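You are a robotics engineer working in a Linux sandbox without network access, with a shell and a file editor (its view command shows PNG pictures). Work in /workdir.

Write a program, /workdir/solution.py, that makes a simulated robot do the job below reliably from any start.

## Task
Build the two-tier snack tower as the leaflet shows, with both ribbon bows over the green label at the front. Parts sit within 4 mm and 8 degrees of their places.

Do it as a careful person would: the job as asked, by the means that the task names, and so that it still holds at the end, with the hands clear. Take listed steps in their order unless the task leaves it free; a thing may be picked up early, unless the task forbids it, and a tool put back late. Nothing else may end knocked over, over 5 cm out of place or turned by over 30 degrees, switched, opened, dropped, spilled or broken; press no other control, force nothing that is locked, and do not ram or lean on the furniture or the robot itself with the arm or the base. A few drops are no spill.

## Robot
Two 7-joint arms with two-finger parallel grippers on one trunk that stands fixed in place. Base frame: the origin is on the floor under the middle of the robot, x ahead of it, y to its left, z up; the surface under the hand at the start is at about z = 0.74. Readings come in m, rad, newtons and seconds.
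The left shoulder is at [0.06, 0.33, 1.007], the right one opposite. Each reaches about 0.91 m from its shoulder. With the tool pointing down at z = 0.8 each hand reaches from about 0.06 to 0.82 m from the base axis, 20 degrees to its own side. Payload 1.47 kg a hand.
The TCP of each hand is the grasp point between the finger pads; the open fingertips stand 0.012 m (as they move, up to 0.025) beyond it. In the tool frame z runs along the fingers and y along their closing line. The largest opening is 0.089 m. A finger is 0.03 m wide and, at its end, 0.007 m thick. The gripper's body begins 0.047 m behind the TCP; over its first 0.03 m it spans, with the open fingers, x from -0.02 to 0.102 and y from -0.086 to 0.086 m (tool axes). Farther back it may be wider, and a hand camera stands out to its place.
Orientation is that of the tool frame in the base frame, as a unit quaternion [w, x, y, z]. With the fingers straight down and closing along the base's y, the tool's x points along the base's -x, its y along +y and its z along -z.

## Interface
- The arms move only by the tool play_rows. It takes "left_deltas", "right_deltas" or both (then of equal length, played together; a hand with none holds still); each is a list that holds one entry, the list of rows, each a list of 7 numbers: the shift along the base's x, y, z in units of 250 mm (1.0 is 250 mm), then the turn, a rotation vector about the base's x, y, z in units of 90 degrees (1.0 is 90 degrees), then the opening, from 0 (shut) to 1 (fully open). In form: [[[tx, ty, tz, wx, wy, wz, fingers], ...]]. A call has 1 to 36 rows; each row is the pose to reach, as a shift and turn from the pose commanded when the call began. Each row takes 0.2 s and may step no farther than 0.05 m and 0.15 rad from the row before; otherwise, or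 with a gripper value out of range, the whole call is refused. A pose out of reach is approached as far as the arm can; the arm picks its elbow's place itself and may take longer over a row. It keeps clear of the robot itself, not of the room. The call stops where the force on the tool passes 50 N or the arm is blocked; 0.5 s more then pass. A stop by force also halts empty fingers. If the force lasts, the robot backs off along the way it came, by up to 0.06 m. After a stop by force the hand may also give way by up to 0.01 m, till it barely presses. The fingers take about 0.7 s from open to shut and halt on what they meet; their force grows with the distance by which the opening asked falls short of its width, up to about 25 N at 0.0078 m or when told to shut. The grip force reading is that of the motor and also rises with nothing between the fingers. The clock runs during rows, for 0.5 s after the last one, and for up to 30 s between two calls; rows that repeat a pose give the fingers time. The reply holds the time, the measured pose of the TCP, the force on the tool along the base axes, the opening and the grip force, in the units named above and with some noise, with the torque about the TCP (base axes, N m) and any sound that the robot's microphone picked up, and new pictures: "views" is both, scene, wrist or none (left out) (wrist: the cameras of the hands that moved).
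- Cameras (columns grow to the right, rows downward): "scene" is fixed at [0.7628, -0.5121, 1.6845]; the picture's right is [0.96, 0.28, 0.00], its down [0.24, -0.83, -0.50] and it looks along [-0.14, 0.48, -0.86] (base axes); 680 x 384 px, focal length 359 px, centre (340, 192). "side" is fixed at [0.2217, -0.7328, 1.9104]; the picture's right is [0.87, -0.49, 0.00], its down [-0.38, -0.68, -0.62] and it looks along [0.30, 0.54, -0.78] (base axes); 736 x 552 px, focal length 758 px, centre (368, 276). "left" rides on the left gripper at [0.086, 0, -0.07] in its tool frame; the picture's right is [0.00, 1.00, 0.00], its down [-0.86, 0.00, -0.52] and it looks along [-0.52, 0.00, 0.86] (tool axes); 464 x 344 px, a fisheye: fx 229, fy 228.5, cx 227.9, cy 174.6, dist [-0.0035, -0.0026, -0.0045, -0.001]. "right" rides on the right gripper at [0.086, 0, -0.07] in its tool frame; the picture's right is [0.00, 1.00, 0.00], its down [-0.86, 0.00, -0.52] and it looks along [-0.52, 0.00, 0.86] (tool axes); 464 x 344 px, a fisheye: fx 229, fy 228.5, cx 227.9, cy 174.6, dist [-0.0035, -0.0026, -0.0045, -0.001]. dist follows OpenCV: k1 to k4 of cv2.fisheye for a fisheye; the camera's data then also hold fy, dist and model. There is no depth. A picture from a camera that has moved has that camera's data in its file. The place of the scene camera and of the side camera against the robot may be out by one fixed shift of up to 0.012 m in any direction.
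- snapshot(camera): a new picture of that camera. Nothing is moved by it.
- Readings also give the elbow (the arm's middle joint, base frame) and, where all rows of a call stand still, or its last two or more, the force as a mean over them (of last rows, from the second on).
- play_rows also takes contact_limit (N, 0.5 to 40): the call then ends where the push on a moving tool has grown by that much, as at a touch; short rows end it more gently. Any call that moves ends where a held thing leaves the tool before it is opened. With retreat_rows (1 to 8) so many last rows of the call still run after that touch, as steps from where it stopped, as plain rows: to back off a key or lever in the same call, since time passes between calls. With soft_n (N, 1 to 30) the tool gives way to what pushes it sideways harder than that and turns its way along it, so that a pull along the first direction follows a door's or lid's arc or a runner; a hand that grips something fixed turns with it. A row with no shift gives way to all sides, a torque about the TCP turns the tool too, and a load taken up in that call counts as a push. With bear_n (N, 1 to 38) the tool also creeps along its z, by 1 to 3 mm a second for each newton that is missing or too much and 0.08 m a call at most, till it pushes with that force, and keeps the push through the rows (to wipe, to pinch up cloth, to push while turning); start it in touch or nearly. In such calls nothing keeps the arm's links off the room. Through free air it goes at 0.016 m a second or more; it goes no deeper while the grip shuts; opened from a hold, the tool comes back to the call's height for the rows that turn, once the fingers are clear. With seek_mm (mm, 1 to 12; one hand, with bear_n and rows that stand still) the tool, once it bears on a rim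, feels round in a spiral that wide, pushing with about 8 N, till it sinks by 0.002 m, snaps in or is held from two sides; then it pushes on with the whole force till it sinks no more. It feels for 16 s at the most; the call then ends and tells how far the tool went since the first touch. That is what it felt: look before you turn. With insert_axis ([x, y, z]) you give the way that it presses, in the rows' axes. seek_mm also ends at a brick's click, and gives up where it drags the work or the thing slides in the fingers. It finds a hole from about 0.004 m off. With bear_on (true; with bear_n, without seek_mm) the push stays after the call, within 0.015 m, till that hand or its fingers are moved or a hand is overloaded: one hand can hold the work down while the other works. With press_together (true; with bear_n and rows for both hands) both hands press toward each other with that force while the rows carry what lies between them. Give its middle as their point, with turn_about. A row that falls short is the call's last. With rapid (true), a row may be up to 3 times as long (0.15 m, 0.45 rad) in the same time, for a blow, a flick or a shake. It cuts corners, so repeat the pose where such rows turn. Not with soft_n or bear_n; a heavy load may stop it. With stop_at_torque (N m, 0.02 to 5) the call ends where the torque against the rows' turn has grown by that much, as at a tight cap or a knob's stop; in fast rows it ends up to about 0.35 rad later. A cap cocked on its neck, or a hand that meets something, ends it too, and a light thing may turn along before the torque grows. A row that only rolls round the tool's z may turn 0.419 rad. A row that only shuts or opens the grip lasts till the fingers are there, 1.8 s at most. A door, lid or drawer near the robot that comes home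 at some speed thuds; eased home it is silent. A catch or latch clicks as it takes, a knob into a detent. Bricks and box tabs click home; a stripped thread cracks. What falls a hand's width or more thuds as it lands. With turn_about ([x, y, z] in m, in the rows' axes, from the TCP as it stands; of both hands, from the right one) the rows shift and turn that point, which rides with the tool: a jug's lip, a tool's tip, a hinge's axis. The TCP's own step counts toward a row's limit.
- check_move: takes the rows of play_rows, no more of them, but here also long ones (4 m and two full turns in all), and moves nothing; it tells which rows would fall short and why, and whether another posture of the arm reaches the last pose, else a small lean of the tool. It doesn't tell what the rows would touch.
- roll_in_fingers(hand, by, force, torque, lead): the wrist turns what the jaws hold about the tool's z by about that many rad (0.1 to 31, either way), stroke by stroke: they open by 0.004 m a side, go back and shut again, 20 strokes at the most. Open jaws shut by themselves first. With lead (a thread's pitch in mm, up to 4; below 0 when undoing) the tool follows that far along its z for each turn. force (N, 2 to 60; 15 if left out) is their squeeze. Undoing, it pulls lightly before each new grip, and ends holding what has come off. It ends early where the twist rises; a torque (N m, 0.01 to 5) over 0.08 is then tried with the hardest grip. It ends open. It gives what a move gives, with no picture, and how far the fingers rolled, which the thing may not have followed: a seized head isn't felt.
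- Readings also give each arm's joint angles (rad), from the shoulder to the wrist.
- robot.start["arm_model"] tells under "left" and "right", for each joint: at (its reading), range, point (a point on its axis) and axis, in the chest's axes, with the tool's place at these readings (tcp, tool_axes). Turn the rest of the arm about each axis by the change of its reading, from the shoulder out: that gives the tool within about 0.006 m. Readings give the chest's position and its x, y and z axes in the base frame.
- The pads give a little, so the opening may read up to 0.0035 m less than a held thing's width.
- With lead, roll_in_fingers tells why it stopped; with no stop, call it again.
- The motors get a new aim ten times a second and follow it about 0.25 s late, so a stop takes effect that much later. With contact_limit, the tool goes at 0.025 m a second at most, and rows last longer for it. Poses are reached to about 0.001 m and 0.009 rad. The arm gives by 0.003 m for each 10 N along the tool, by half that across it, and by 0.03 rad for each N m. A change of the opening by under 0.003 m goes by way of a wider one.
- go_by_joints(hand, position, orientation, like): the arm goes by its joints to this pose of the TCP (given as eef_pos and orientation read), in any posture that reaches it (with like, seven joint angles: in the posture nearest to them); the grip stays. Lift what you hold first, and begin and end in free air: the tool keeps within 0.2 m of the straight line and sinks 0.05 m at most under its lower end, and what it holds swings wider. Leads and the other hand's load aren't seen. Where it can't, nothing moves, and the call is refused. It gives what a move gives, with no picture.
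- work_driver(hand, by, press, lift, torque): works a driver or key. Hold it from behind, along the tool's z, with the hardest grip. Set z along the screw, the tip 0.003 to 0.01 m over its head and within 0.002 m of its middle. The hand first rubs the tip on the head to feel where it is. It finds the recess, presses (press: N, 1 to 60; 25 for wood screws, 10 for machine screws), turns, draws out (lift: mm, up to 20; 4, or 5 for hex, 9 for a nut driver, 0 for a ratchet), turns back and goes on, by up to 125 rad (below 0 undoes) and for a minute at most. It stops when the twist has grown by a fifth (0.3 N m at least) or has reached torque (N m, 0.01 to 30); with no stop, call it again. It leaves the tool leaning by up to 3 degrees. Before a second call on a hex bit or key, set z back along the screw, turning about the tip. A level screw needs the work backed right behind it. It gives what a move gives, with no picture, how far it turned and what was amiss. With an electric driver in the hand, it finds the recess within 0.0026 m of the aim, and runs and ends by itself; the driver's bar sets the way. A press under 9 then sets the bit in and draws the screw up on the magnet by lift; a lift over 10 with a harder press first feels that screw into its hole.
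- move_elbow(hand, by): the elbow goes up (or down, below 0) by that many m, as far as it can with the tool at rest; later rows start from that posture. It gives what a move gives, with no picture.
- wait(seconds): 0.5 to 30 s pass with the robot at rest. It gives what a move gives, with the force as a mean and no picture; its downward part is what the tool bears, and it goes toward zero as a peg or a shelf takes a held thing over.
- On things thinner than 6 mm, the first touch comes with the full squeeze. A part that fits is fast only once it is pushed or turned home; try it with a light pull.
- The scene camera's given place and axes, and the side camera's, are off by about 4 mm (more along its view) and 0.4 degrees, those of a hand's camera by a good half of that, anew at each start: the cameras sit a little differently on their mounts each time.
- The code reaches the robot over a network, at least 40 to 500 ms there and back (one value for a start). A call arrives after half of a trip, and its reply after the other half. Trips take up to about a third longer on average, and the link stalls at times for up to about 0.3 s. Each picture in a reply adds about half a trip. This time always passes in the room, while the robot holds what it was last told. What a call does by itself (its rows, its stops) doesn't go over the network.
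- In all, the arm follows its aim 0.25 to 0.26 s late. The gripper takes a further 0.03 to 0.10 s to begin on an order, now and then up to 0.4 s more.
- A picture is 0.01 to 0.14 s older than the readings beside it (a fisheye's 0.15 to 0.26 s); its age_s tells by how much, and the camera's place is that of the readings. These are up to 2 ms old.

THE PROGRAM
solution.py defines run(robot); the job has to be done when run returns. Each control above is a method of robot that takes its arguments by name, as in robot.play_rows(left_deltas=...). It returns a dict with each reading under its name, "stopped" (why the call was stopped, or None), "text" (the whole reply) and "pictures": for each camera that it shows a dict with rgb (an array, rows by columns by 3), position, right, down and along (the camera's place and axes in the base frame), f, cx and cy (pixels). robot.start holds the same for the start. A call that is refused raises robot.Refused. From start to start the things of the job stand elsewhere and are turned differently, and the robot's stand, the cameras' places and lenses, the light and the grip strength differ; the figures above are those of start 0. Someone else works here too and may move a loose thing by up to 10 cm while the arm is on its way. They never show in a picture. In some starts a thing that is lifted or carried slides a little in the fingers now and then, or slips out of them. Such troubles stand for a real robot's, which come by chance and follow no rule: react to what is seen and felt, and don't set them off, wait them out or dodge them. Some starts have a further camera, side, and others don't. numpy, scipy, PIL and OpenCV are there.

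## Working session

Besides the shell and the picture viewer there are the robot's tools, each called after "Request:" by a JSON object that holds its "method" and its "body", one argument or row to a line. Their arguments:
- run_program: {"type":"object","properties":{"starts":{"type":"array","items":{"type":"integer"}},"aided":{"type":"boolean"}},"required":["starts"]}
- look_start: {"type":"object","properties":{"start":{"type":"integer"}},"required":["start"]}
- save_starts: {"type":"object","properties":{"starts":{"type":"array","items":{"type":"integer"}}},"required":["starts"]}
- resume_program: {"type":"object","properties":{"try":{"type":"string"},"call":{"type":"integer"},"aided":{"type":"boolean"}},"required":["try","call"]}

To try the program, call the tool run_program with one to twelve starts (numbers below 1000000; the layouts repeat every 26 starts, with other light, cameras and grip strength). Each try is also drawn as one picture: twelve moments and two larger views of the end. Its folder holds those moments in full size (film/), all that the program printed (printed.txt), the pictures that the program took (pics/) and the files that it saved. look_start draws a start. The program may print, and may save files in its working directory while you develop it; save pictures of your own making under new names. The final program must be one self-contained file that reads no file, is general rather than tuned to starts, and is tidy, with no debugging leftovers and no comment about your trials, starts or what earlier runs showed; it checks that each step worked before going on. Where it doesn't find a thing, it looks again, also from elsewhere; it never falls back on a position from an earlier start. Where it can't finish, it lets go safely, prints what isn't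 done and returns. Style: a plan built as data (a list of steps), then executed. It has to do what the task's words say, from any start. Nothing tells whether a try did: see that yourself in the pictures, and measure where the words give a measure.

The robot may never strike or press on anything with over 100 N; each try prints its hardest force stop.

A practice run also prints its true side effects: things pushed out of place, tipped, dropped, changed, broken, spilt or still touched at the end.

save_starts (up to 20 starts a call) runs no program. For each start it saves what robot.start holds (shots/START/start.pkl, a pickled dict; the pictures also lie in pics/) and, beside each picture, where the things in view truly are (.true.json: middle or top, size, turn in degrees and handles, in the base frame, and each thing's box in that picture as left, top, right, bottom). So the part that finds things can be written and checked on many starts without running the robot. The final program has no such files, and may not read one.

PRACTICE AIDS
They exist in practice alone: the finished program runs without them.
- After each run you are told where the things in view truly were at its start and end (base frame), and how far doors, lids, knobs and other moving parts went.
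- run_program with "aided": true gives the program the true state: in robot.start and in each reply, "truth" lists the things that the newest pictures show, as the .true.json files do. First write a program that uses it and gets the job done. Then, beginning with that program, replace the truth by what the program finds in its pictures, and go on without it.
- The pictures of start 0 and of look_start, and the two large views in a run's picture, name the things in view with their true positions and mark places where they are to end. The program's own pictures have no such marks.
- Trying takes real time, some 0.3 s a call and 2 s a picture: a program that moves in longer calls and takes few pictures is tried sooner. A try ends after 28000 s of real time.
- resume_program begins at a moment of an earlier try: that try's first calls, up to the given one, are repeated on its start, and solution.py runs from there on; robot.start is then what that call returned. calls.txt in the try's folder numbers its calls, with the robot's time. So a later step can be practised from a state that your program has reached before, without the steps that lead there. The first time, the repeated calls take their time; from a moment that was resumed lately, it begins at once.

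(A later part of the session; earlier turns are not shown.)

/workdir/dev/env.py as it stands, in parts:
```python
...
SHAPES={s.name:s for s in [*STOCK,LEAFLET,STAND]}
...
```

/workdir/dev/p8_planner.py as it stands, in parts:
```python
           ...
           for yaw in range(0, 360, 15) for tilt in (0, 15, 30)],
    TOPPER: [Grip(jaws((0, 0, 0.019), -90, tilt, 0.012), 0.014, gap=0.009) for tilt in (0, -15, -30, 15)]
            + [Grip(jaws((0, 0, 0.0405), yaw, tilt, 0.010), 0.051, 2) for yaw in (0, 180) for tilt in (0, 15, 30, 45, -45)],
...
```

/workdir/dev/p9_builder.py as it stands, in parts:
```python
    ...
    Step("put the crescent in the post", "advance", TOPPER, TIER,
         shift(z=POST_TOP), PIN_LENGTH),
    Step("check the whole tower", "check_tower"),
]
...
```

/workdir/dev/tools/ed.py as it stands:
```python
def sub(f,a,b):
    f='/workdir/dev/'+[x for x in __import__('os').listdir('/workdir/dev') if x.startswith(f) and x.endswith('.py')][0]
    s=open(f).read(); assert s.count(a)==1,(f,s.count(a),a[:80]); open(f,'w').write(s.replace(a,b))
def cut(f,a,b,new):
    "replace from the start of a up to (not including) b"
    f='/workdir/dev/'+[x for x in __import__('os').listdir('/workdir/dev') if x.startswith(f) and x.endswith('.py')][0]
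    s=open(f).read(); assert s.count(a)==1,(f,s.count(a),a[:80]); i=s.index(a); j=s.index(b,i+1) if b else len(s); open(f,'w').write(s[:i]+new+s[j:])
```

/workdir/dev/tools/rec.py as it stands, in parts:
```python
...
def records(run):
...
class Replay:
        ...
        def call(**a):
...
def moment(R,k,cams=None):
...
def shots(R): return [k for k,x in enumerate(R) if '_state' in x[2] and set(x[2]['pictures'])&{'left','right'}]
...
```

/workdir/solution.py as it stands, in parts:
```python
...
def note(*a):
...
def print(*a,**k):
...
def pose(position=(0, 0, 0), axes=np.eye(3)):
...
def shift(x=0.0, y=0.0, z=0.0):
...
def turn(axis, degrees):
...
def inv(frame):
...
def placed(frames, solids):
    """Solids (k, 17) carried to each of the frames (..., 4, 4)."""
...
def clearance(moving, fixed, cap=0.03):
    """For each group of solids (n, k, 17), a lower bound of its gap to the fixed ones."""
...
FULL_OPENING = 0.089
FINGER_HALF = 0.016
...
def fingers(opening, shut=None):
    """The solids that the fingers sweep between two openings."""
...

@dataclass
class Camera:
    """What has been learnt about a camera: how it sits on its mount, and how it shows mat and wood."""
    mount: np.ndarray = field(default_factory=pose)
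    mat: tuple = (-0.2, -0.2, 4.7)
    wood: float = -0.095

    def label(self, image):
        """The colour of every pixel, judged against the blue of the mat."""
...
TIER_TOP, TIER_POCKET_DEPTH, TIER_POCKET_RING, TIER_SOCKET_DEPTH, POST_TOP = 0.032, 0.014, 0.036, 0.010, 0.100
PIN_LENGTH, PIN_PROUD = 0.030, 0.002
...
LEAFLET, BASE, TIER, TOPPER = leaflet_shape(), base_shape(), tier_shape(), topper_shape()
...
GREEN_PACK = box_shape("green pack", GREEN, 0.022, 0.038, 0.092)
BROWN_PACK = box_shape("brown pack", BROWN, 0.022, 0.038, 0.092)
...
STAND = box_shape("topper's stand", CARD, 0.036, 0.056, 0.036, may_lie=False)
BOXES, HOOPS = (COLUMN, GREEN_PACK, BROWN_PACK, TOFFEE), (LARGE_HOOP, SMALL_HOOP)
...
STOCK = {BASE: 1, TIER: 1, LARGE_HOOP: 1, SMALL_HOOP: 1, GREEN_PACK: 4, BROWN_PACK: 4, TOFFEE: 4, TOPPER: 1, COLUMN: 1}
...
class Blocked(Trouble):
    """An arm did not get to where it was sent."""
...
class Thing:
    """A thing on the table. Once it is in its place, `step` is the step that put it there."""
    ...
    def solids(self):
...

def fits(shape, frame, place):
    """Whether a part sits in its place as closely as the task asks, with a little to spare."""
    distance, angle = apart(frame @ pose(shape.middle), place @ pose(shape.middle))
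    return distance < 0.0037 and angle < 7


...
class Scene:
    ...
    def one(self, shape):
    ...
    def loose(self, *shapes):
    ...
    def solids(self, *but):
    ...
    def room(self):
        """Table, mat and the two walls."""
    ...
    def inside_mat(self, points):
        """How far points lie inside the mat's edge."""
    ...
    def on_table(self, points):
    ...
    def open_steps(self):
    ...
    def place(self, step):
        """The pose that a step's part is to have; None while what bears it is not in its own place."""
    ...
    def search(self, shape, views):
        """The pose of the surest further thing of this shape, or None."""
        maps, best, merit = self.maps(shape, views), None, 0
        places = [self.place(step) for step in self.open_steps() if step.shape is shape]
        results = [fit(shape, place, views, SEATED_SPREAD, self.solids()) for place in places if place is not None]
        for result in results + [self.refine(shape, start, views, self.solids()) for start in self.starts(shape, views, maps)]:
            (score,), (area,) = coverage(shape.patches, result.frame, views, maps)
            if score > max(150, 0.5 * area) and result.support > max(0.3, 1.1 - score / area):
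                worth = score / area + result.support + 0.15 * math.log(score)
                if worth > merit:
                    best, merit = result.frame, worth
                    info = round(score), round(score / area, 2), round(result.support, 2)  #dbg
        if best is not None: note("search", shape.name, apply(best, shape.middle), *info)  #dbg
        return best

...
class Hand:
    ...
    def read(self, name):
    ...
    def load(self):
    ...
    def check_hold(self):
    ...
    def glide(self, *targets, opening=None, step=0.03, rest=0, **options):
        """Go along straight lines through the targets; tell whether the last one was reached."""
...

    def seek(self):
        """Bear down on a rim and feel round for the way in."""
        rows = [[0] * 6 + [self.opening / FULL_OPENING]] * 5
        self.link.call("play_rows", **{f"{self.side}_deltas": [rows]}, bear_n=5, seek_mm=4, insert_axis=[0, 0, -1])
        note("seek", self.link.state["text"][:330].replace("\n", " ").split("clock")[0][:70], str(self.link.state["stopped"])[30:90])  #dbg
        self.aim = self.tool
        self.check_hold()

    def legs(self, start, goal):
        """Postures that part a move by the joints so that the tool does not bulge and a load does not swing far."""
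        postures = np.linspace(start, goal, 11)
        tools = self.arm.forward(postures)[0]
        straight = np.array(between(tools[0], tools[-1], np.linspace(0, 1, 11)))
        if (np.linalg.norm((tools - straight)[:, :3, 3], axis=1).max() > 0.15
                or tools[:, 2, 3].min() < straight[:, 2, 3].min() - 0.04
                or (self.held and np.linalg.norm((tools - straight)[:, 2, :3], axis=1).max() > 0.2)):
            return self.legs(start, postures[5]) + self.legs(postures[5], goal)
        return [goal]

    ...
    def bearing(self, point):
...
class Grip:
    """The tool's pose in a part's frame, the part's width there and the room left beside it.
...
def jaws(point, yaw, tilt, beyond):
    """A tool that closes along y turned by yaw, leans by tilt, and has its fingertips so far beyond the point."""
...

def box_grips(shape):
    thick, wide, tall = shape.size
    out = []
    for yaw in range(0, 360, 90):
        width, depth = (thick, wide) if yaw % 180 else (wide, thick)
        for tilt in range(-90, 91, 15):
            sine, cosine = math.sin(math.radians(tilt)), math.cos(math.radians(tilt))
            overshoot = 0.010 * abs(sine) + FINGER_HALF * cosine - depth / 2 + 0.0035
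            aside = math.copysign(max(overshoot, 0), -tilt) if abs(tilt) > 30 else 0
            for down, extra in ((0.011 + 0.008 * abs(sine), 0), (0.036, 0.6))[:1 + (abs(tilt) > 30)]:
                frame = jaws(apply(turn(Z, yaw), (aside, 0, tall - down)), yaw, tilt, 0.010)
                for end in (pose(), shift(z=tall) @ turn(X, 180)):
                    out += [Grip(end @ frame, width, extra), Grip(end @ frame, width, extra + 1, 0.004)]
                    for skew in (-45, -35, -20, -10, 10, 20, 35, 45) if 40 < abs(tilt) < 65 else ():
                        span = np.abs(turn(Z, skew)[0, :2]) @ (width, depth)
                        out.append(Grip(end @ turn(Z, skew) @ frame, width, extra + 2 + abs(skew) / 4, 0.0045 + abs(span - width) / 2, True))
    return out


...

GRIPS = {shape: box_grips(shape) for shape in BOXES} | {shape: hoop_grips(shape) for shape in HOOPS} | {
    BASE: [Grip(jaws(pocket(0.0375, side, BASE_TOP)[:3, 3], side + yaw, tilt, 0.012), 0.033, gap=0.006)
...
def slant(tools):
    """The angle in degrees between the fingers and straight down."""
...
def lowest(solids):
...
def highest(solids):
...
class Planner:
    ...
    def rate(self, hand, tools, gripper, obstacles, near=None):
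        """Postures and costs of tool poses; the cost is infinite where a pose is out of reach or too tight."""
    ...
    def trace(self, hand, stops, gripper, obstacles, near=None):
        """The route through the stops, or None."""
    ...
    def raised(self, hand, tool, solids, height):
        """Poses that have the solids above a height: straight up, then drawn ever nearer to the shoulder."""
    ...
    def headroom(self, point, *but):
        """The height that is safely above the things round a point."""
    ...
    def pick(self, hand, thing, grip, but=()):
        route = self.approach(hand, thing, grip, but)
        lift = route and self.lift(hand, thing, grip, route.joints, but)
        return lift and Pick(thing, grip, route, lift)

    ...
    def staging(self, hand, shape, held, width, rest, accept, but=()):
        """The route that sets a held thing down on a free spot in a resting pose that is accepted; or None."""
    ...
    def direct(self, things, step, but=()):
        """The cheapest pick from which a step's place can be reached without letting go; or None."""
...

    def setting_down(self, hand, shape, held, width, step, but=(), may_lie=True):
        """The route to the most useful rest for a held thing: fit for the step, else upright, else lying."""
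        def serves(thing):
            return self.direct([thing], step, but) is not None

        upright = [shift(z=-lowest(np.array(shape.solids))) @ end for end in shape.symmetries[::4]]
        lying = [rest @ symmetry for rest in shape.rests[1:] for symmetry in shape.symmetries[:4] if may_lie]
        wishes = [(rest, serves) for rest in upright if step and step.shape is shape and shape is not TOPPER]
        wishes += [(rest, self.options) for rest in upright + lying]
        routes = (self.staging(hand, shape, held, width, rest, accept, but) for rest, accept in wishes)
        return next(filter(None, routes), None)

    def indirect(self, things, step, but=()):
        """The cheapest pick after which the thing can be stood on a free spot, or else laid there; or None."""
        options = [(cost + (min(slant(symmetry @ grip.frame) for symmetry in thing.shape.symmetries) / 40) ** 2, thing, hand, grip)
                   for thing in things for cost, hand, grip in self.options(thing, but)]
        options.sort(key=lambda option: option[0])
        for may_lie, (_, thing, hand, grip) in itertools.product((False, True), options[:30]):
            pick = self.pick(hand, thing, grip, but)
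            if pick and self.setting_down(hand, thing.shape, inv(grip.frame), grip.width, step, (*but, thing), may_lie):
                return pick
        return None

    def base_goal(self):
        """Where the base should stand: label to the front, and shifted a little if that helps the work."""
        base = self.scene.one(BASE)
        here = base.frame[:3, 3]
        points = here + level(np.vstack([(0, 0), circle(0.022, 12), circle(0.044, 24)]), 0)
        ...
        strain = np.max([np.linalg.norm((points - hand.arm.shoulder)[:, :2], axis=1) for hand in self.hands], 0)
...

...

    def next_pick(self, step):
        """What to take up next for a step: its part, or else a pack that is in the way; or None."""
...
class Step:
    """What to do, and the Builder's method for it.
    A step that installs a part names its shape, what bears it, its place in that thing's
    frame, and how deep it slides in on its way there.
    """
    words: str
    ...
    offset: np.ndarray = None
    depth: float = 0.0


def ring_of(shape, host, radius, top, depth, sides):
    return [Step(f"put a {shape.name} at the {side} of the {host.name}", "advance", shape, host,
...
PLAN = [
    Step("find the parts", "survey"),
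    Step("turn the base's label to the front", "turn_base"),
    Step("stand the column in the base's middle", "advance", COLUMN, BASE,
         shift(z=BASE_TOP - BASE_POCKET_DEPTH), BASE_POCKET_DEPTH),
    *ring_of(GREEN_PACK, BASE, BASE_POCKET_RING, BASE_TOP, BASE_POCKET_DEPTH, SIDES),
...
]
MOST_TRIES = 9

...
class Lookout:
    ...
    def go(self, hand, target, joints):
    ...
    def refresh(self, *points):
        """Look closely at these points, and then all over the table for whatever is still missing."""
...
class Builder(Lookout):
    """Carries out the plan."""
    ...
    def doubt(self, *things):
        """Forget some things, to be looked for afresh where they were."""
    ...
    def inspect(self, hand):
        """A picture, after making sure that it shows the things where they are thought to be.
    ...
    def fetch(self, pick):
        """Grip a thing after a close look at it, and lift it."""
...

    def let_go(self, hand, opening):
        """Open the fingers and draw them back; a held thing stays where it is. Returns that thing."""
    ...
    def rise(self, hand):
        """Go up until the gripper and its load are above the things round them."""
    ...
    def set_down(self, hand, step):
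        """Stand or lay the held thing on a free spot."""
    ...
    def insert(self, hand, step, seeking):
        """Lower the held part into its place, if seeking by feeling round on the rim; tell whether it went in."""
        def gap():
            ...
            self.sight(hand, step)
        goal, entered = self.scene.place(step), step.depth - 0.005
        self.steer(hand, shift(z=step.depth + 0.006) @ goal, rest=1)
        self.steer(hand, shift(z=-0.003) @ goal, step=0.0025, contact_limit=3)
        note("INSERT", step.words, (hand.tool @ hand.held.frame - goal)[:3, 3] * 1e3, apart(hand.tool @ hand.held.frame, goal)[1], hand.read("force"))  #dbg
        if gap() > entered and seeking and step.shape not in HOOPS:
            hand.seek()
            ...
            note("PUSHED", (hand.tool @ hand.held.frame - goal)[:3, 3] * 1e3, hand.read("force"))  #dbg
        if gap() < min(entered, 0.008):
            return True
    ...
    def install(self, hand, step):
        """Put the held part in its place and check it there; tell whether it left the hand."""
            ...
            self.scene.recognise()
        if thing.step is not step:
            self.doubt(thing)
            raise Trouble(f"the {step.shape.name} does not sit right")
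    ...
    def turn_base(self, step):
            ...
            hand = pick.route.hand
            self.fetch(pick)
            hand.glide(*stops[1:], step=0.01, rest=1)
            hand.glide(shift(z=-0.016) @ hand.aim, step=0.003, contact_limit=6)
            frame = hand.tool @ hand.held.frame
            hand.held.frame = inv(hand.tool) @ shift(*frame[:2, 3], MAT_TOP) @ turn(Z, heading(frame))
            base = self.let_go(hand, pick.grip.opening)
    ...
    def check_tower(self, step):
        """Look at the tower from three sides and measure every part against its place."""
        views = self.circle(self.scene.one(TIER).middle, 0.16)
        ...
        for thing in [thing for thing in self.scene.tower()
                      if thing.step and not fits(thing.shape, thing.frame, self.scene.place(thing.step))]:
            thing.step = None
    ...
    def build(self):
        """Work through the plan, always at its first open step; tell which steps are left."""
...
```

```bash
cd /workdir/dev; cat build.sh; head -30 tools/exp2.py; cat tools/fake.py; sed -n 266,272p ../runs/016_start34/calls.txt | cut -c1-160
```

```text
#!/bin/bash
cd /workdir/dev
if [ "$1" = final ]; then cat p[1-9]_*.py | grep -v '#dbg$' > ../solution.py; else cat p0_debug.py p[1-9]_*.py > ../solution.py; fi
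python3 -m py_compile ../solution.py && wc -l ../solution.py; rm -rf ../__pycache__

import pickle
class View:
    def __init__(s,p,h): s.p=p
def run(robot):
    np.set_printoptions(precision=4,suppress=True)
    link=Link(robot); H={s:Hand(link,s) for s in('left','right')}
    T={t['name']:t for t in robot.start['truth']}
    r,l=H['right'],H['left']; base=np.array(T['tower base']['centre'])
    h=np.array(T['large ribbon hoop']['centre'])+[.0095,0,0]
    floor=[block((0,1),(-1,1),(.5,.87))]
    def ob(h): return np.vstack([floor,H['left' if h=='right' else 'right'].solids()[0]])
    def rep(t,r=r): print(t,link.state['clock'],r.tool[:3,3],r.width,r.read('force'),link.state['stopped'] and link.state['stopped'][:250],[x for x in link.state['text'].split('\n') if 'sound' in x or 'heard' in x])
    def snap(h,n): pickle.dump((h.look().p,r.tool),open(n+'.pkl','wb'))
    up=lambda t,d: shift(z=d)@t
    l.travel(l.home,ob('left'))
    def side(n,dz=.06,y=.13,x=.48):
        t=pose((x,y,r.tool[2,3]-dz))@turn(Z,-90)@turn(Y,-110)@POINTING_DOWN
        try: l.travel(t,floor); snap(l,n)
        except Trouble as e: print(e)
    if abs(base[0]-.564)<.002 and abs(base[1]-.008)<.002:
        g=pose((h[0]-.101,h[1],.749+.007))@turn(Y,-15)@shift(z=.021)@POINTING_DOWN
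        r.travel(up(g,.07),ob('right')); r.glide(opening=.074); snap(r,'bowA'); r.glide(up(g,.03),rest=2); r.glide(g,touch=3); rep('bow'); snap(r,'bowB'); r.glide(opening=0); rep('shut'); snap(r,'bowC'); r.glide(up(g,.08)); rep('lifted'); snap(r,'bowD')
        r.travel(pose((.42,-.05,1.08))@turn(Y,-15)@POINTING_DOWN,ob('right')); snap(r,'bowE'); side('bowside',.07); l.travel(l.home,floor)
        r.travel(up(g,.07),ob('right')); snap(r,'bowF'); r.glide(up(g,.008)); r.glide(up(g,-.004),touch=3); rep('down'); r.glide(opening=.074); r.glide(up(g,.08))
        return
    if abs(base[1]+.01)<.002:
        g=pose((h[0]+.1365,h[1]-.0145,.816))@turn(Z,-90)@POINTING_DOWN
        r.travel(up(g,.08),ob('right')); r.glide(opening=.035);  r.glide(g,touch=3); r.glide(opening=0); rep('top shut'); r.glide(up(r.aim,.1)); snap(r,'topC')
        r.travel(pose((.48,.02,1.08))@POINTING_DOWN,floor); side('topside',.07)
"""Planner test: kinematic stand-in robot, perception replaced by the truth."""
import sys,time,traceback; sys.path.insert(0,'/workdir/dev')
from env import *
import env
def layout(s):
    r=room_of(s)
    hp=[t for t in truth_of(s) if 'hoop' in t['name']][0]['centre']; r=np.array([hp[0]+.04-.004,hp[1]+.33,0])
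    st=start_of(s); V=[View(P(p),Camera()) for k,p in st['pictures'].items() if k in('scene','side')]
    out=[Thing(sh,f) for sh,f in true_frames(s,V)]
    for t in out:
        if t.frame[2,2]<.7 and (t.frame[:3,2]*[1,1,0])@(t.middle-r)<0: t.frame=t.frame@shift(z=t.shape.size[2])@turn(X,180)
    b=[t for t in truth_of(s) if 'base' in t['name']][0]
    out.append(Thing(BASE,shift(*b['centre'][:2],MAT_TOP)@turn(Z,b['yaw']+90)))
    M=pose(r)
    out+=[Thing(TIER,M@shift(.074,-.19,MAT_TOP)),Thing(LARGE_HOOP,M@shift(-.026,-.33,MAT_TOP)),Thing(SMALL_HOOP,M@shift(-.021,-.33,MAT_TOP)),
          Thing(TOPPER,M@shift(.119,-.343,.786)),Thing(STAND,M@shift(.119,-.343,MAT_TOP)),Thing(LEAFLET,M@shift(.18,pickle.load(open("/workdir/dev/tools/leaf.pkl","rb"))[s],TABLE))]
    return M@shift(z=TABLE),out
class Fake:
    class Refused(Exception): pass
    def __init__(s,st):
        s.start=dict(st); s.st={k:v for k,v in st.items() if k!='pictures'}; s.arm={h:Arm(st,h) for h in('left','right')}; s.w=0.03; s.st['stopped']=None; s.floor=None
    def put(s,h,T,q):
        s.st={**s.st,f'{h}_eef_pos':T[:3,3],f'{h}_orientation':np.roll(Rotation.from_matrix(T[:3,:3]).as_quat(),1),f'{h}_joint angles':q}
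    def go_by_joints(s,hand,position,orientation,like):
        if s.st[f'{hand}_gripper_width']==s.w and like[5]*s.st[f'{hand}_joint angles'][5]<0: s.cross=getattr(s,'cross',0)+1
        s.st['clock']+=1+np.abs(np.array(like)-s.st[f'{hand}_joint angles']).max()
        s.put(hand,pose(position,Rotation.from_quat(np.roll(orientation,-1)).as_matrix()),np.array(like)); return s.st
    def play_rows(s,**a):
        h='left' if 'left_deltas' in a else 'right'; T0=tool_of(s.st,h); rows=np.array(a[f'{h}_deltas'][0]); s.st['clock']+=.5+.2*len(rows)
        for r in rows:
            if not np.any(r[:6]): continue
            T=pose(T0[:3,3]+r[:3]*.25,Rotation.from_rotvec(r[3:6]*np.pi/2).as_matrix()@T0[:3,:3])
            (q,),(c,)=s.arm[h].solve(T,s.st[f'{h}_joint angles'])
            if not np.isfinite(c): print('   UNREACHED',h,T[:3,3]); break
            s.put(h,T,q)
        s.st={**s.st,f'{h}_gripper_width':rows[-1,6]*.089 or s.w}; return {**s.st,'stopped':'touch'} if a.get('contact_limit')==2 else s.st
    def snapshot(s,**a): return s.st
class B(Builder):
    def check_tower(s,step): pass
    def survey(s,step): s.scene.mat,s.scene.things=layout(s.n)
    def look(s,hand): return None
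    def inspect(s,hand): return None
    def track(s,*a): return True
    def measure(s,*a): return 0
    def find_label(s):
        frame=s.scene.one(BASE).frame; place=apply(frame,(-.24,0,.27))
        if not s.look_from(min(s.hands,key=lambda h:np.linalg.norm(h.arm.shoulder-place)),place,0,30+15*frame[0,0]): print('   NOLABELVIEW')
    def refresh(s,*p): pass
    def doubt(s,*p): pass
    def fetch(s,pick): s.link.robot.w=pick.grip.width; s.picks+=1; return super().fetch(pick)
Scene.orient=lambda *a:None; Scene.follow=lambda *a:True
if __name__=='__main__':
    quiet='-q' in sys.argv
    if quiet:
        def note_(*a):
            if a[0] in('refused','short') and 'touch' not in map(str,a): note(*a)
        env.note=note_
    for n in [int(a) for a in sys.argv[1:] if a!='-q']:
        t0=time.process_time(); b=B(Fake(start_of(n))); b.n=n; b.picks=0
        try: left=b.build(); b.withdraw()
        except Exception: traceback.print_exc(); left=['crash']
        print(f'== {n}: left {len(left)} picks {b.picks} x{getattr(b.link.robot,"cross",0)} cpu {time.process_time()-t0:.0f} clock {b.link.state["clock"]:.0f}',flush=True)
266 444.9 s go_by_joints
267 445.7 s play_rows
268 449.3 s go_by_joints
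269 450.0 s play_rows
270 452.2 s go_by_joints
271 452.9 s play_rows
272 456.0 s go_by_joints
```

```bash
cd /workdir/runs; cat 016_start44/notes.txt 016_start55/notes.txt 016_start45/notes.txt 015_start26/printed.txt 015_start35/printed.txt | grep " final " | sed 's/[][]/ /g' | awk '{n=NF; d=sqrt($(n-5)^2+$(n-4)^2+$(n-3)^2); if(d>1.9||$(n-1)<0.6)printf "%s %s %.1f (%s %s %s) ang %s sup %s n %s\n",$1,$3,d,$(n-5),$(n-4),$(n-3),$(n-2),$(n-1),$n}' | head -40; grep -h -B3 -A3 "slipped" 016_start*/notes.txt | cut -c1-140 | grep -v follow | head -60
```

```text
472 card 2.9 (2.11 -1.99 -0.3) ang 0.844 sup 0 n 0
472 green 2.9 (1.69 -2.31 0.33) ang 0.739 sup 0.806 n 31
472 green 3.1 (2.2 -2.11 0.47) ang 0.65 sup 0.75 n 72
472 brown 2.2 (2.01 -0.9 0.34) ang 1.21 sup 0.75 n 60
472 brown 2.5 (2.45 -0.25 0.17) ang 1.45 sup 0.705 n 44
472 brown 0.5 (0.41 0.3 0.02) ang 0.649 sup 0.556 n 45
472 large 0.4 (0.39 0.17 -0.03) ang 0.611 sup 0.457 n 234
702 card 2.1 (-0.44 2.01 -0.54) ang 1.23 sup 0 n 0
702 brown 0.5 (0.41 -0.2 0.22) ang 0.496 sup 0.583 n 60
702 brown 1.1 (0.25 1.05 0.06) ang 0.219 sup 0.224 n 58
702 large 0.7 (0.39 0.53 0.04) ang 0.216 sup 0.523 n 256
702 small 1.7 (0.93 0.59 1.31) ang 0.906 sup 0.577 n 355
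640 card 2.8 (0.75 2.66 0.21) ang 0.591 sup 0 n 0
640 green 3.1 (1.4 2.75 0.06) ang 1.32 sup 0.711 n 38
640 green 2.7 (0.53 2.65 0.28) ang 0.521 sup 0.83 n 53
640 green 2.8 (1.62 2.22 -0.39) ang 0.594 sup 0.621 n 66
640 brown 3.5 (1.27 3.23 0.13) ang 1.02 sup 0.788 n 66
640 brown 3.3 (0.6 3.25 -0.35) ang 2.05 sup 0.757 n 37
640 brown 2.2 (-0.2 2.19 0.25) ang 0.927 sup 0.677 n 62
640 brown 3.2 (0.43 3.13 -0.28) ang 1.04 sup 0.457 n 46
640 large 2.0 (0.01 2.01 -0.18) ang 0.398 sup 0.421 n 240
640 small 2.0 (0.38 -0.35 1.94) ang 0.85 sup 0.535 n 331
652 card 2.8 (0.73 2.67 0.22) ang 0.591 sup 0 n 0
652 green 3.1 (1.38 2.76 0.06) ang 1.32 sup 0.684 n 38
652 green 2.7 (0.38 2.68 0.29) ang 0.426 sup 0.792 n 53
652 green 2.8 (1.6 2.23 -0.38) ang 0.594 sup 0.6 n 65
652 brown 3.8 (1.31 3.56 0.39) ang 1.11 sup 0.708 n 65
652 brown 2.8 (0.66 2.75 -0.26) ang 2.16 sup 0.658 n 38
652 brown 2.2 (-0.22 2.19 0.26) ang 0.927 sup 0.583 n 60
652 brown 3.1 (-1.26 2.82 -0.15) ang 1.09 sup 0.761 n 46
652 large 2.0 (-0.01 2.01 -0.17) ang 0.398 sup 0.482 n 228
652 small 1.9 (0.44 -0.3 1.79) ang 0.601 sup 0.548 n 343
652 crescent 1.6 (-0.38 -1.51 -0.1) ang 0.667 sup 0.568 n 266
456 card 0.5 (-0.28 0.41 -0.14) ang 0.848 sup 0 n 0
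456 brown 0.3 (-0.13 -0.23 -0.18) ang 1 sup 0.517 n 58
456 large 0.7 (-0.52 0.53 -0.01) ang 0.8 sup 0.478 n 247
456 small 2.6 (0.14 2.26 1.19) ang 2.47 sup 0.6 n 335
530 card 1.3 (0.4 1.23 -0.36) ang 1.33 sup 0 n 0
530 brown 1.9 (1.9 0. 0.15) ang 0.953 sup 0.854 n 41
530 brown 1.9 (1.12 -1.57 0.06) ang 0.879 sup 0.534 n 58
[62] track card column [1.07 0.   0.  ] 0.117 0.818 88
[66] gripped -0.0001 [-0.66 -0.44  0.06] 0.218 [-0.2  0.6  0.5]
[68] short right [0.     0.0014 0.0001] stopped in row 6 (right hand): the held thing left the tool; the commanded pose is now the [ 0.6  0.
[68] Trouble, stand the column in the base's middle: the card column slipped out of the fingers.
[75] search card column [ 0.7416 -0.1317  0.796 ] 4436 0.89 0.83
[75] STEP stand the column in the base's middle 169
--
[155] track green pack [0.06 0.01 0.  ] 0.308 0.904 73
[159] gripped -0.0006 [-0.39 -0.57  0.3 ] 0.338 [-0.7  0.4 -0.5]
[162] SOUND heard: thud
[162] Trouble, put a green pack at the left of the base: the green pack slipped out of the fingers.
[163] short left [-0.08 -0.3   0.01] stopped (left hand): the held thing left the tool; the commanded pose is now the measured  [0.  0.9 0. 
[163] posture [ 0.72  0.55  0.02  1.29 -0.01  1.3  -0.82] [ 0.07  0.06  0.06  2.18  0.7   0.56 -1.23]
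--
[334] gripped -0.0003 [ 0.22 -0.62 -0.1 ] 0.257 [ 0.  -0.1  0.2]
[337] SOUND heard: thud
[337] short left [0.0077 0.0193 0.002 ] stopped (left hand): the held thing left the tool; the commanded pose is now the measured  [-1.4 -1.
[337] Trouble, put a brown pack at the back left of the base: the brown pack slipped out of the fingers.
[344] search brown pack [0.6123 0.1632 0.795 ] 3395 0.93 0.8
[344] STEP put a brown pack at the back left of the base 624
--
[400] set down [ 0.3586 -0.0845  0.74  ] [ 0. -0.  1.] 60
[402] SOUND heard: thud
[403] short right [-0.033  -0.0036  0.0303] stopped (right hand): the held thing left the tool; the commanded pose is now the measured [ 0.5
[403] Trouble, put a brown pack at the front right of the base: the brown pack slipped out of the fingers.
[412] search brown pack [ 0.3075 -0.1462  0.759 ] 3229 0.92 0.79
[412] STEP put a brown pack at the front right of the base 724
--
[87] gripped -0.0005 [0.21 0.09 0.3 ] 0.165 [ 0.2 -0.2  1.2]
[90] SOUND heard: thud
[90] short left [ 0.04  0.11 -0.  ] stopped (left hand): the held thing left the tool; the commanded pose is now the measured  [-0.4 -2.2  0
[90] Trouble, put a green pack at the back of the base: the green pack slipped out of the fingers.
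[97] search green pack [0.6454 0.3056 0.795 ] 3311 0.94 0.8
[97] STEP put a green pack at the back of the base 218
```

```bash
cd /workdir/dev; python3 - <<'E'
import sys; sys.path.insert(0,'tools')
from ed import *
sub('p8','''def box_grips(shape):''','''def cornered(point, yaw, tilt):
    """A tool like that of `jaws`, with the lowest part of its fingertips at the point."""
    return jaws(point, yaw, tilt, 0) @ shift(FINGER_HALF * min(tilt / 30, 1))


def box_grips(shape):''')
sub('p8','''GRIPS = {shape: box_grips''','''def topper_grips():
    across = [Grip(jaws((0, 0, 0.040), yaw, tilt, 0.016), 0.051) for yaw in (0, 180) for tilt in (0, 15, 30, -15)]
    neck = [Grip(jaws((0, 0, 0.019), -90, tilt, 0.012), 0.014, 4, 0.009) for tilt in (0, -15, -30, 15)]
    lying = [Grip(inv(rest) @ turn(Z, side) @ cornered((-0.019, 0, 0.0035), yaw, tilt), 0.051, 2)
             for rest, side in zip(TOPPER.rests[1:], (180, 0)) for yaw, tilt in itertools.product((0, 180), (0, 30, 45, 57))]
    return across + neck + lying


GRIPS = {shape: box_grips''')
cut('p8','''    TOPPER: [Grip(jaws((0, 0, 0.019)''','''}


@dataclass
class Route''','''    TOPPER: topper_grips(),
''')
sub('p8','''@dataclass
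class Pick:
    thing: Thing
    grip: Grip
    route: Route
    lift: Route
''','''@dataclass
class Pick:
    """The way to take up a thing. Without a grip, the route is that of a fingertip that drags it."""
    thing: Thing
    route: Route
    grip: Grip = None
    lift: Route = None
''')
sub('p8','return lift and Pick(thing, grip, route, lift)','return lift and Pick(thing, route, grip, lift)')
cut('p8','    def setting_down(','    def indirect(','''    def straight(self, things, step, but=()):
        """A direct pick for a step, or else for its makeshift; or None."""
        return self.direct(things, step, but) or (step.makeshift and self.direct(things, step.makeshift, but))

    def setting_down(self, hand, shape, held, width, step, but=(), may_lie=True):
        """The route to the most useful rest for a held thing: fit for the step, else upright, else lying."""
        def serves(thing):
            return self.straight([thing], step, but)

        upright = [shift(z=-lowest(np.array(shape.solids))) @ end for end in shape.symmetries[::4]]
        lying = [rest @ symmetry for rest in shape.rests[1:] for symmetry in shape.symmetries[:4] if may_lie]
        wishes = [(rest, serves) for rest in (lying if shape is TOPPER else upright) if step and step.shape is shape]
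        wishes += [(rest, self.options) for rest in upright + lying]
        routes = (self.staging(hand, shape, held, width, rest, accept, but) for rest, accept in wishes)
        return next(filter(None, routes), None)

''')
sub('p8','''    def base_goal(self):''','''    def slides(self, thing, but=()):
        """The moves along the table for which a thing has room, those that end in the easiest grip first."""
        others = np.vstack([self.scene.room()[1:], self.scene.solids(thing, *but)])
        found = []
        for length, angle in itertools.product((0.04, 0.07, 0.1), range(0, 360, 30)):
            move = length * turn(Z, angle)[:3, 0]
            gaps = clearance(placed(np.array([pose(part * move + 0.007 * Z) for part in np.linspace(0, 1, 9)]), thing.solids), others)
            edge = self.scene.inside_mat(thing.middle + move)
            if gaps.min() >= min(0.005, gaps[0] - 0.001) and abs(edge) > 0.015 and self.scene.on_table(thing.middle + 1.5 * move):
                options = self.options(Thing(thing.shape, pose(move) @ thing.frame), (thing, *but))
                nearer = -min(np.linalg.norm(thing.middle + move - hand.arm.shoulder) for hand in self.hands)
                found.append((options[len(options) // 4][0] if options else 100 - 100 * nearer, move))
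        return [move for _, move in sorted(found, key=lambda pair: pair[0])]

    def drag(self, thing, but=()):
        """The way to press a fingertip on a lying thing and draw it to a better place; or None."""
        top = highest(thing.solids)
        if thing.shape not in BOXES or abs(thing.frame[2, 2]) > 0.2:
            return None
        hand = min(self.hands, key=lambda hand: np.linalg.norm(hand.arm.shoulder - thing.middle))
        obstacles, shut = self.obstacles(hand, thing, *but), fingers(0)
        changes = list(itertools.product((0, -0.2, 0.2, -0.36, 0.36), (0, -20, 20, -40, 40), (0, 15, 30, 45, 57)))
        tools = np.array([cornered(np.r_[(thing.middle + along * thing.shape.size[2] * thing.frame[:3, 2])[:2], top],
                                   hand.bearing(thing.middle) + spin, tilt) for along, spin, tilt in changes])
        costs = self.rate(hand, tools, shut, obstacles)[1] + np.abs(changes) @ [4, 0.01, 0.02]
        for move in self.slides(thing, but)[:8]:
            totals = costs + self.rate(hand, pose(move) @ tools, shut, obstacles)[1]
            for tool in tools[np.argsort(totals)[:min(5, np.isfinite(totals).sum())]]:
                near = shift(z=0.012) @ tool
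                for hover in self.raised(hand, near, shut, self.headroom(thing.middle) + 0.005):
                    if route := self.trace(hand, [hover, near, tool, pose(move) @ tool], shut, obstacles):
                        return Pick(thing, route)
        return None

    def base_goal(self):''')
cut('p8','    def next_pick(self, step):',None,'''    def shifting(self, things, step, but=()):
        """A way to bring one of some things to another place, by carrying or else by dragging it; or None."""
        things = [thing for thing in things if thing.shape in BOXES or thing.shape is TOPPER]
        return self.indirect(things, step, but) or next(filter(None, (self.drag(thing, but) for thing in things)), None)

    def next_pick(self, step):
        """What to take up next for a step: its part, or else a pack that is in the way; or None."""
        wanted, packs = self.scene.loose(step.shape), self.scene.loose(*BOXES)
        base = self.scene.one(BASE).middle
        strays = [thing for thing in packs if np.linalg.norm((thing.middle - base)[:2]) < 0.11]
        if pick := self.indirect(strays, step) or self.straight(wanted, step) or self.shifting(wanted, step):
            return pick
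        points = np.array([thing.middle for thing in wanted] + [base])
        packs.sort(key=lambda thing: np.linalg.norm(points - thing.middle, axis=1).min())
        for count in (1, 2, 3):
            for blockers in itertools.combinations([thing for thing in packs if thing not in wanted][:4], count):
                if self.straight(wanted, step, blockers) or self.shifting(wanted, step, blockers):
                    if pick := self.shifting(blockers, None):
                        return pick
        return None


''')
sub('p9','''    frame, and how deep it slides in on its way there.
''','''    frame, and how deep it slides in on its way there. Its makeshift, if it has one, puts the
    part where it can be taken up again in a better grip.
''')
sub('p9','''    depth: float = 0.0

''','''    depth: float = 0.0
    makeshift: "Step" = None

''')
sub('p9','''         shift(z=POST_TOP), PIN_LENGTH),
''','''         shift(z=POST_TOP), PIN_LENGTH,
         Step("put the crescent in the post back to front", "advance", TOPPER, TIER,
              shift(z=POST_TOP) @ turn(Z, 180), PIN_LENGTH)),
''')
sub('p9','MOST_TRIES = 9','MOST_TRIES = 14')
sub('p6','''        places = [self.place(step) for step in self.open_steps() if step.shape is shape]
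''','''        steps = [step for step in self.open_steps() if step.shape is shape]
        places = [self.place(step) for step in steps + [step.makeshift for step in steps] if step]
''')
sub('p6','''def fits(shape, frame, place):
    """Whether a part sits in its place as closely as the task asks, with a little to spare."""''','''def fits(shape, frame, place, slack=1.0):
    """Whether a part sits in its place as closely as the task asks, with a little to spare."""''')
sub('p6','return distance < 0.0037 and angle < 7','return distance < 0.0037 * slack and angle < 7 * slack')
sub('p9','''        goal, entered = self.scene.place(step), step.depth - 0.005
''','''        goal, entered = self.scene.place(step), step.depth - 0.005
        home = min(entered, 0.008)
''')
sub('p9','if gap() > entered and seeking and','if gap() > home and seeking and')
sub('p9','if gap() < min(entered, 0.008):','if gap() < home:')
sub('p9','        if thing.step is not step:\n','        if thing.step is not step and step in PLAN:\n')
sub('p9','''            self.fetch(pick)
        hand = next(hand for hand in self.hands if hand.held)
        if hand.held.shape is not step.shape or not self.install(hand, step):
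            self.set_down(hand, step)
''','''            if not pick.grip:
                return self.drag(pick)
            self.fetch(pick)
        hand = next(hand for hand in self.hands if hand.held)
        goals = [goal for goal in (step, step.makeshift) if goal and goal.shape is hand.held.shape]
        if not any(self.install(hand, goal) for goal in goals):
            self.set_down(hand, step)
''')
sub('p9','''    def let_go(self, hand, opening):''','''    def drag(self, pick):
        """Press the shut fingers lightly on a lying thing, draw it along and see where it has got to."""
        hand, thing, (hover, near, tool, end) = pick.route.hand, pick.thing, pick.route.stops
        self.suspects = [thing.middle]
        note("drag", hand.side, thing.shape.name, thing.middle, "slant", slant(tool), (end - tool)[:3, 3], pick.route.cost)  #dbg
        self.go(hand, hover, pick.route.joints)
        self.inspect(hand)
        hand.glide(opening=0)
        if not hand.glide(near, step=0.02, rest=1):
            raise Blocked(f"the {hand.side} arm did not get to the {thing.shape.name}")
        touched = not hand.glide(shift(z=-0.008) @ tool, step=0.002, contact_limit=2)
        note("touch", touched, (hand.tool - tool)[:3, 3] * 1e3)  #dbg
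        if touched:
            hand.rub((end - tool)[:3, 3])
            thing.frame = end @ inv(tool) @ thing.frame
        hand.glide(shift(z=0.012) @ hand.aim)
        self.rise(hand)
        self.doubt(thing)
        self.refresh(*self.suspects)

    def let_go(self, hand, opening):''')
sub('p9','''if thing.step and not fits(thing.shape, thing.frame, self.scene.place(thing.step))]:''','''if thing.step and not fits(thing.shape, thing.frame, self.scene.place(thing.step), 1.8)]:''')
sub('p9','''        """Look at the tower from three sides and measure every part against its place."""''','''        """Look at the tower from three sides, from where much of it is hidden, for parts that have left their places."""''')
cut('p7','    def seek(self):','    def legs(','''    def bear(self, shifts, **options):
        """Keep a light downward push through some shifts of the tool."""
        rows = [[*(shift / 0.25).tolist(), 0, 0, 0, self.opening / FULL_OPENING] for shift in shifts]
        self.link.call("play_rows", **{f"{self.side}_deltas": [rows]}, bear_n=5, insert_axis=[0, 0, -1], **options)
        note("bear", self.link.state["text"][:330].replace("\\n", " ").split("clock")[0][:70], str(self.link.state["stopped"])[30:90], self.read("force"))  #dbg
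        self.aim = self.tool
        self.check_hold()

    def seek(self):
        """Bear down on a rim and feel round for the way in."""
        self.bear(np.zeros((5, 3)), seek_mm=4)

    def rub(self, move):
        """Bear down while moving along."""
        self.bear(np.outer(np.linspace(-0.2, 1, 30).clip(0), move))

''')
E
cat > tools/resume.py <<'E'
"python3 tools/resume.py RUN K : solution.py that goes on from call K of a run (state of the picture at or after K given by third arg)"
import sys,base64,subprocess; sys.path.insert(0,'/workdir/dev/tools')
from rec import *
run_,K=sys.argv[1],int(sys.argv[2]); R=records(run_); S=shots(R); k=int(sys.argv[3]) if len(sys.argv)>3 else max(s for s in S if s<=K)
cams={}
for s in [s for s in S if s<=k][-40:]: moment(R,s,cams)
st=R[k][2]['_state']; data=dict(st=st,cams=cams,model=R[0][2]['arm_model'])
if run_<'017': st['things']=[(n,f@shift(z=-.002) if 'crescent' in n else f,i) for n,f,i in st['things']]
subprocess.run('/workdir/dev/build.sh')
open('/workdir/solution.py','a').write(f'''

_run=run
def run(robot):
    import base64,pickle
    D=pickle.loads(base64.b64decode({base64.b64encode(pickle.dumps(data))!r}))
    robot.start.setdefault('arm_model',D['model'])
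    SH={{s.name:s for s in (*STOCK,STAND,LEAFLET)}}
    def survey(b,step):
        b.scene.mat=D['st']['mat']; b.scene.things=[Thing(SH[n],f,PLAN[i+1] if i else None) for n,f,i in D['st']['things']]
        for h in b.hands:
            m,held=D['st']['hands'][h.side]; h.camera.mount=m; h.held=held and Thing(SH[held[0]],held[1]); h.opening=0 if held else h.width
            if h.side in D['cams']: h.camera.mat,h.camera.wood=D['cams'][h.side]
        {os.environ.get('EXTRA','pass')}
    Builder.survey=survey; Builder.turn_base=lambda *a:None
    {os.environ.get('TAIL','pass')}
    _run(robot)
''')
print('state of picture',k,[n for n,f,i in st['things'] if not i])
E
cat > /tmp/t37.py <<'E'
import sys,time; sys.path.insert(0,'/workdir/dev/tools')
from rec import *
for run,sh in (('016_start57',GREEN_PACK),('016_start34',BROWN_PACK)):
    R=records(run); b,_,_=moment(R,shots(R)[-1]); mat,th=pickle.load(open(f'/tmp/{run}.pkl','rb'))
    b.scene.things=[Thing(SHAPES[n],f,PLAN[i] if i else None) for n,f,i in th]
    t=time.time(); p=b.planner.next_pick(b.scene.open_steps()[0]); print(time.time()-t, p and (p.thing.shape.name,p.thing.middle,p.grip,[s[:3,3] for s in p.route.stops],slant(p.route.stops[2]),p.route.cost))
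E
python3 /tmp/t37.py; grep -n "SHAPES" env.py
```

```text
1.524827241897583 ('brown pack', array([0.7989, 0.3999, 0.786 ]), Grip(frame=array([[-0.9659,  0.    , -0.2588,  0.0037],
       [ 0.    ,  1.    ,  0.    , -0.    ],
       [ 0.2588,  0.    , -0.9659,  0.0928],
       [ 0.    ,  0.    ,  0.    ,  1.    ]]), width=0.038, cost=0, gap=0.007, skew=False), [array([0.7877, 0.4062, 0.9   ]), array([0.7877, 0.4062, 0.8666]), array([0.7956, 0.4018, 0.8328])], np.float64(15.000000000000043), 0.005550658135092257)
0.8793172836303711 ('brown pack', array([0.8018, 0.5082, 0.751 ]), None, [array([0.8032, 0.5085, 0.9003]), array([0.8032, 0.5085, 0.7996]), array([0.8032, 0.5085, 0.7876]), array([0.7332, 0.5085, 0.7876])], np.float64(15.000000000000043), 1.2074244087476447)
68:SHAPES={s.name:s for s in [*STOCK,LEAFLET,STAND]}
```

```bash
cd /workdir/dev; EXTRA='b.refresh(np.array([.8,.5,.75]))' TAIL='PLAN[:]=PLAN[:11]' python3 tools/resume.py 016_start34 269
```

```text
2228 ../solution.py
state of picture 269 ['leaflet', 'base', 'upper tier', 'large hoop', 'small hoop', 'toffee bar', 'toffee bar', 'toffee bar', 'toffee bar', 'crescent topper', "topper's stand"]
```

Request:
{"method": "resume_program", "body": {
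  "try": "016_start34",
  "call": 269
}}

```text
start 34: the program ran to its end; ended at 598 s after 87 calls; force stops 0; side effects: none; picture: runs/017_start34/film.png
truly, at the start (base frame, m): tower base middle [0.645, -0.01, 0.765], turned -90.0 degrees; pandan wafer pack middle [0.613, 0.22, 0.795], turned 23.0 degrees; chocolate wafer pack middle [0.593, 0.376, 0.795], turned -173.0 degrees; pandan wafer pack middle [0.761, 0.293, 0.795], turned 84.0 degrees; chocolate wafer pack middle [0.6, 0.157, 0.795], turned 1.0 degrees; pandan wafer pack middle [0.761, 0.135, 0.795], turned 90.0 degrees; chocolate wafer pack middle [0.44, 0.216, 0.786], turned -27.0 degrees; pandan wafer pack middle [0.892, 0.296, 0.751], turned 86.0 degrees; chocolate wafer pack middle [0.736, 0.497, 0.751], turned 0.0 degrees; toffee bar middle [0.549, 0.138, 0.784], turned -105.0 degrees; toffee bar middle [0.458, 0.088, 0.748], turned -86.0 degrees; toffee bar middle [0.784, 0.04, 0.784], turned 28.0 degrees; toffee bar middle [0.548, 0.238, 0.784], turned -116.0 degrees; card column middle [0.471, -0.106, 0.787], turned -151.0 degrees; upper tier middle [0.74, -0.2, 0.799], turned -90.0 degrees; large ribbon hoop middle [0.631, -0.34, 0.762], turned -90.0 degrees
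truly, at the end (base frame, m): tower base middle [0.645, -0.01, 0.765], turned -90.0 degrees; pandan wafer pack middle [0.645, -0.075, 0.809], turned -180.0 degrees; chocolate wafer pack middle [0.693, 0.037, 0.809], turned 135.0 degrees; pandan wafer pack middle [0.712, -0.009, 0.809], turned 90.0 degrees; chocolate wafer pack middle [0.693, -0.056, 0.809], turned 45.0 degrees; pandan wafer pack middle [0.645, 0.057, 0.809], turned 0.0 degrees; chocolate wafer pack middle [0.599, -0.056, 0.809], turned 135.0 degrees; pandan wafer pack middle [0.58, -0.009, 0.809], turned -90.0 degrees; chocolate wafer pack middle [0.598, 0.037, 0.809], turned 45.0 degrees; toffee bar middle [0.549, 0.138, 0.784], turned -105.0 degrees; toffee bar middle [0.458, 0.088, 0.748], turned -86.0 degrees; toffee bar middle [0.784, 0.04, 0.784], turned 28.0 degrees; toffee bar middle [0.548, 0.238, 0.784], turned -116.0 degrees; card column middle [0.645, -0.009, 0.81], turned 180.0 degrees; upper tier middle [0.74, -0.2, 0.799], turned -90.0 degrees; large ribbon hoop middle [0.631, -0.34, 0.762], turned -90.0 degrees
The tower is built.
```

```bash
cd /workdir; cut -c1-170 runs/017_start34/notes.txt | head -50
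```

```text
[0] STEP find the parts 450
[7] follow base [-0.12  0.27  0.  ] 0.159 0.939 66
[7] search brown pack [0.8017 0.5025 0.751 ] 4798 0.93 0.67
[7] flip brown pack [0.8017 0.5025 0.751 ] -29.8
[7] STEP turn the base's label to the front 459
[7] STEP put a brown pack at the front left of the base 459
[7] drag left brown pack [0.8017 0.5025 0.751 ] slant 15 [-0.1  0.   0. ] 0.99
[12] short left [ 0.0007 -0.0004  0.0097] stopped in row 8 (left hand): the force on the tool changed by as much as was asked; the c [ 0.5  0.4 -0.1]
[12] touch True [ 0.67 -0.38  1.66]
[13] bear   [ 1.2 -0.6  4.4]
[22] follow base [-0.23  0.02  0.  ] 0.13 0.962 78
[22] search brown pack [0.707  0.5018 0.751 ] 5005 0.94 0.65
[22] STEP put a brown pack at the front left of the base 489
[22] fetch left brown pack [0.707  0.5018 0.751 ] slant 15 0.038 0.007 1.98
[25] track brown pack [-0.63  3.03  0.  ] 0.6 0.481 54
[29] gripped -0.0009 [-0.69 -0.04  0.09] 0.236 [-0.7  0.3 -0.3]
[31] set down [0.421  0.0003 0.751 ] [-0.17 -0.98  0.  ] 15
[34] measure brown pack [-1.62  0.73  1.5 ] 0.533 1 26
[36] short left [0.0005 0.     0.0149] stopped in row 8 (left hand): the force on the tool changed by as much as was asked; the c [-0.2  0.2 -0.1]
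[36] down at [ 0.251  -0.3063 -1.1493]
[40] track brown pack [-1.12 -1.9   0.  ] 0.122 0.815 54
[40] STEP put a brown pack at the front left of the base 522
[40] fetch left brown pack [ 0.4117 -0.0469  0.751 ] slant 30 0.038 0.007 0.871
[44] track brown pack [-0.13 -0.1   0.  ] 0.0397 0.945 73
[48] gripped -0.0007 [-0.4601  0.3713  0.569 ] 0.223 [ 0.5 -0.9  0.8]
[50] set down [ 0.413 -0.045  0.74 ] [0. 0. 1.] 60
[53] measure brown pack [-1.78  0.46  1.76] 0.134 0.941 51
[55] short left [ 0.     -0.0002  0.0149] stopped in row 9 (left hand): the force on the tool changed by as much as was asked; the c [-0.1  0.   0.5]
[55] down at [-0.75 -0.48 -1.65]
[59] track brown pack [-1.17 -0.68  0.  ] 0.311 0.904 73
[59] STEP put a brown pack at the front left of the base 554
[59] fetch right brown pack [ 0.4118 -0.0457  0.786 ] slant 8.54e-07 0.022 0.007 9.51e-05
[63] track brown pack [-0.57  0.44  0.  ] 0.526 0.942 69
[67] gripped -0.0003 [0.57 0.91 0.2 ] 0.164 [-0.6  0.  -0.9]
[71] follow base [-0.86 -0.02  0.  ] 0.325 0.857 56
[71] measure brown pack [-0.75 -0.03  0.11] 0.432 0.941 51
[73] follow base [0.23 0.3  0.  ] 0.182 1 34
[75] short right [ 0.0001 -0.0008  0.0192] stopped in row 5 (right hand): the force on the tool changed by as much as was asked; the  [-0.7 -0.5 -0.2]
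[75] INSERT put a brown pack at the front left of the base [ 0.11 -0.16 15.79] 0.305 [-0.7 -0.5 -0.2]
[79] follow base [-0.02 -0.49  0.  ] 0.000559 1 33
[79] measure brown pack [0.72 0.23 0.27] 1.29 0.882 51
[81] follow base [-0.03  0.25  0.  ] 0.093 0.974 39
[83] short right [ 0.0001 -0.0001  0.0031] stopped in row 11 (right hand): the force on the tool changed by as much as was asked; the [ 1.  -0.9  0.8]
[83] INSERT put a brown pack at the front left of the base [-0.41 -0.07 -0.27] 0.296 [ 1.  -0.9  0.8]
[86] follow base [0.25 0.02 0.  ] 0.000961 1 27
[86] track brown pack [-0.19  0.82  0.06] 0.637 0.933 45
[87] The tower is built.
[87] cpu 11.5 clock 598
```

```bash
cd /workdir/dev; EXTRA='b.refresh(np.array([.35,-.06,.75]))' python3 tools/resume.py 016_start30 614
```

```text
2228 ../solution.py
state of picture 614 ['leaflet', 'base', "topper's stand", 'crescent topper']
```

Request:
{"method": "resume_program", "body": {
  "try": "016_start30",
  "call": 614
}}

```text
start 30: the program ran to its end; ended at 1319 s after 58 calls; force stops 0; side effects: none; picture: runs/018_start30/film.png
truly, at the start (base frame, m): tower base middle [0.595, 0.04, 0.765], turned -90.0 degrees; pandan wafer pack middle [0.382, 0.317, 0.751], turned -91.0 degrees; chocolate wafer pack middle [0.689, 0.593, 0.759], turned -180.0 degrees; pandan wafer pack middle [0.688, 0.509, 0.77], turned 179.0 degrees; chocolate wafer pack middle [0.909, 0.338, 0.786], turned 112.0 degrees; pandan wafer pack middle [0.853, 0.319, 0.786], turned -148.0 degrees; chocolate wafer pack middle [0.647, 0.193, 0.795], turned -179.0 degrees; pandan wafer pack middle [0.594, 0.541, 0.786], turned 6.0 degrees; chocolate wafer pack middle [0.509, 0.212, 0.795], turned 137.0 degrees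; toffee bar middle [0.617, 0.476, 0.775], turned 180.0 degrees; toffee bar middle [0.503, 0.422, 0.784], turned -179.0 degrees; toffee bar middle [0.518, 0.506, 0.748], turned 5.0 degrees; toffee bar middle [0.835, 0.363, 0.748], turned -86.0 degrees; card column middle [0.468, -0.139, 0.796], turned -12.0 degrees; upper tier middle [0.69, -0.15, 0.799], turned -90.0 degrees; large ribbon hoop middle [0.581, -0.29, 0.762], turned -90.0 degrees
truly, at the end (base frame, m): tower base middle [0.595, 0.04, 0.765], turned -90.0 degrees; pandan wafer pack middle [0.528, 0.04, 0.809], turned -90.0 degrees; chocolate wafer pack middle [0.548, 0.087, 0.809], turned 45.0 degrees; pandan wafer pack middle [0.595, -0.025, 0.809], turned 180.0 degrees; chocolate wafer pack middle [0.549, -0.006, 0.809], turned 135.0 degrees; pandan wafer pack middle [0.594, 0.106, 0.809], turned 0.0 degrees; chocolate wafer pack middle [0.642, -0.006, 0.809], turned -135.0 degrees; pandan wafer pack middle [0.66, 0.039, 0.809], turned -90.0 degrees; chocolate wafer pack middle [0.642, 0.087, 0.809], turned 135.0 degrees; toffee bar middle [0.595, 0.005, 0.9], turned -179.0 degrees; toffee bar middle [0.632, 0.04, 0.9], turned -90.0 degrees; toffee bar middle [0.643, 0.211, 0.765], turned 9.0 degrees; toffee bar middle [0.558, 0.04, 0.9], turned -90.0 degrees; card column middle [0.595, 0.04, 0.81], turned -180.0 degrees; upper tier middle [0.595, 0.041, 0.897], turned -90.0 degrees; large ribbon hoop middle [0.587, 0.04, 0.794], turned -89.0 degrees
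The tower is built.
```

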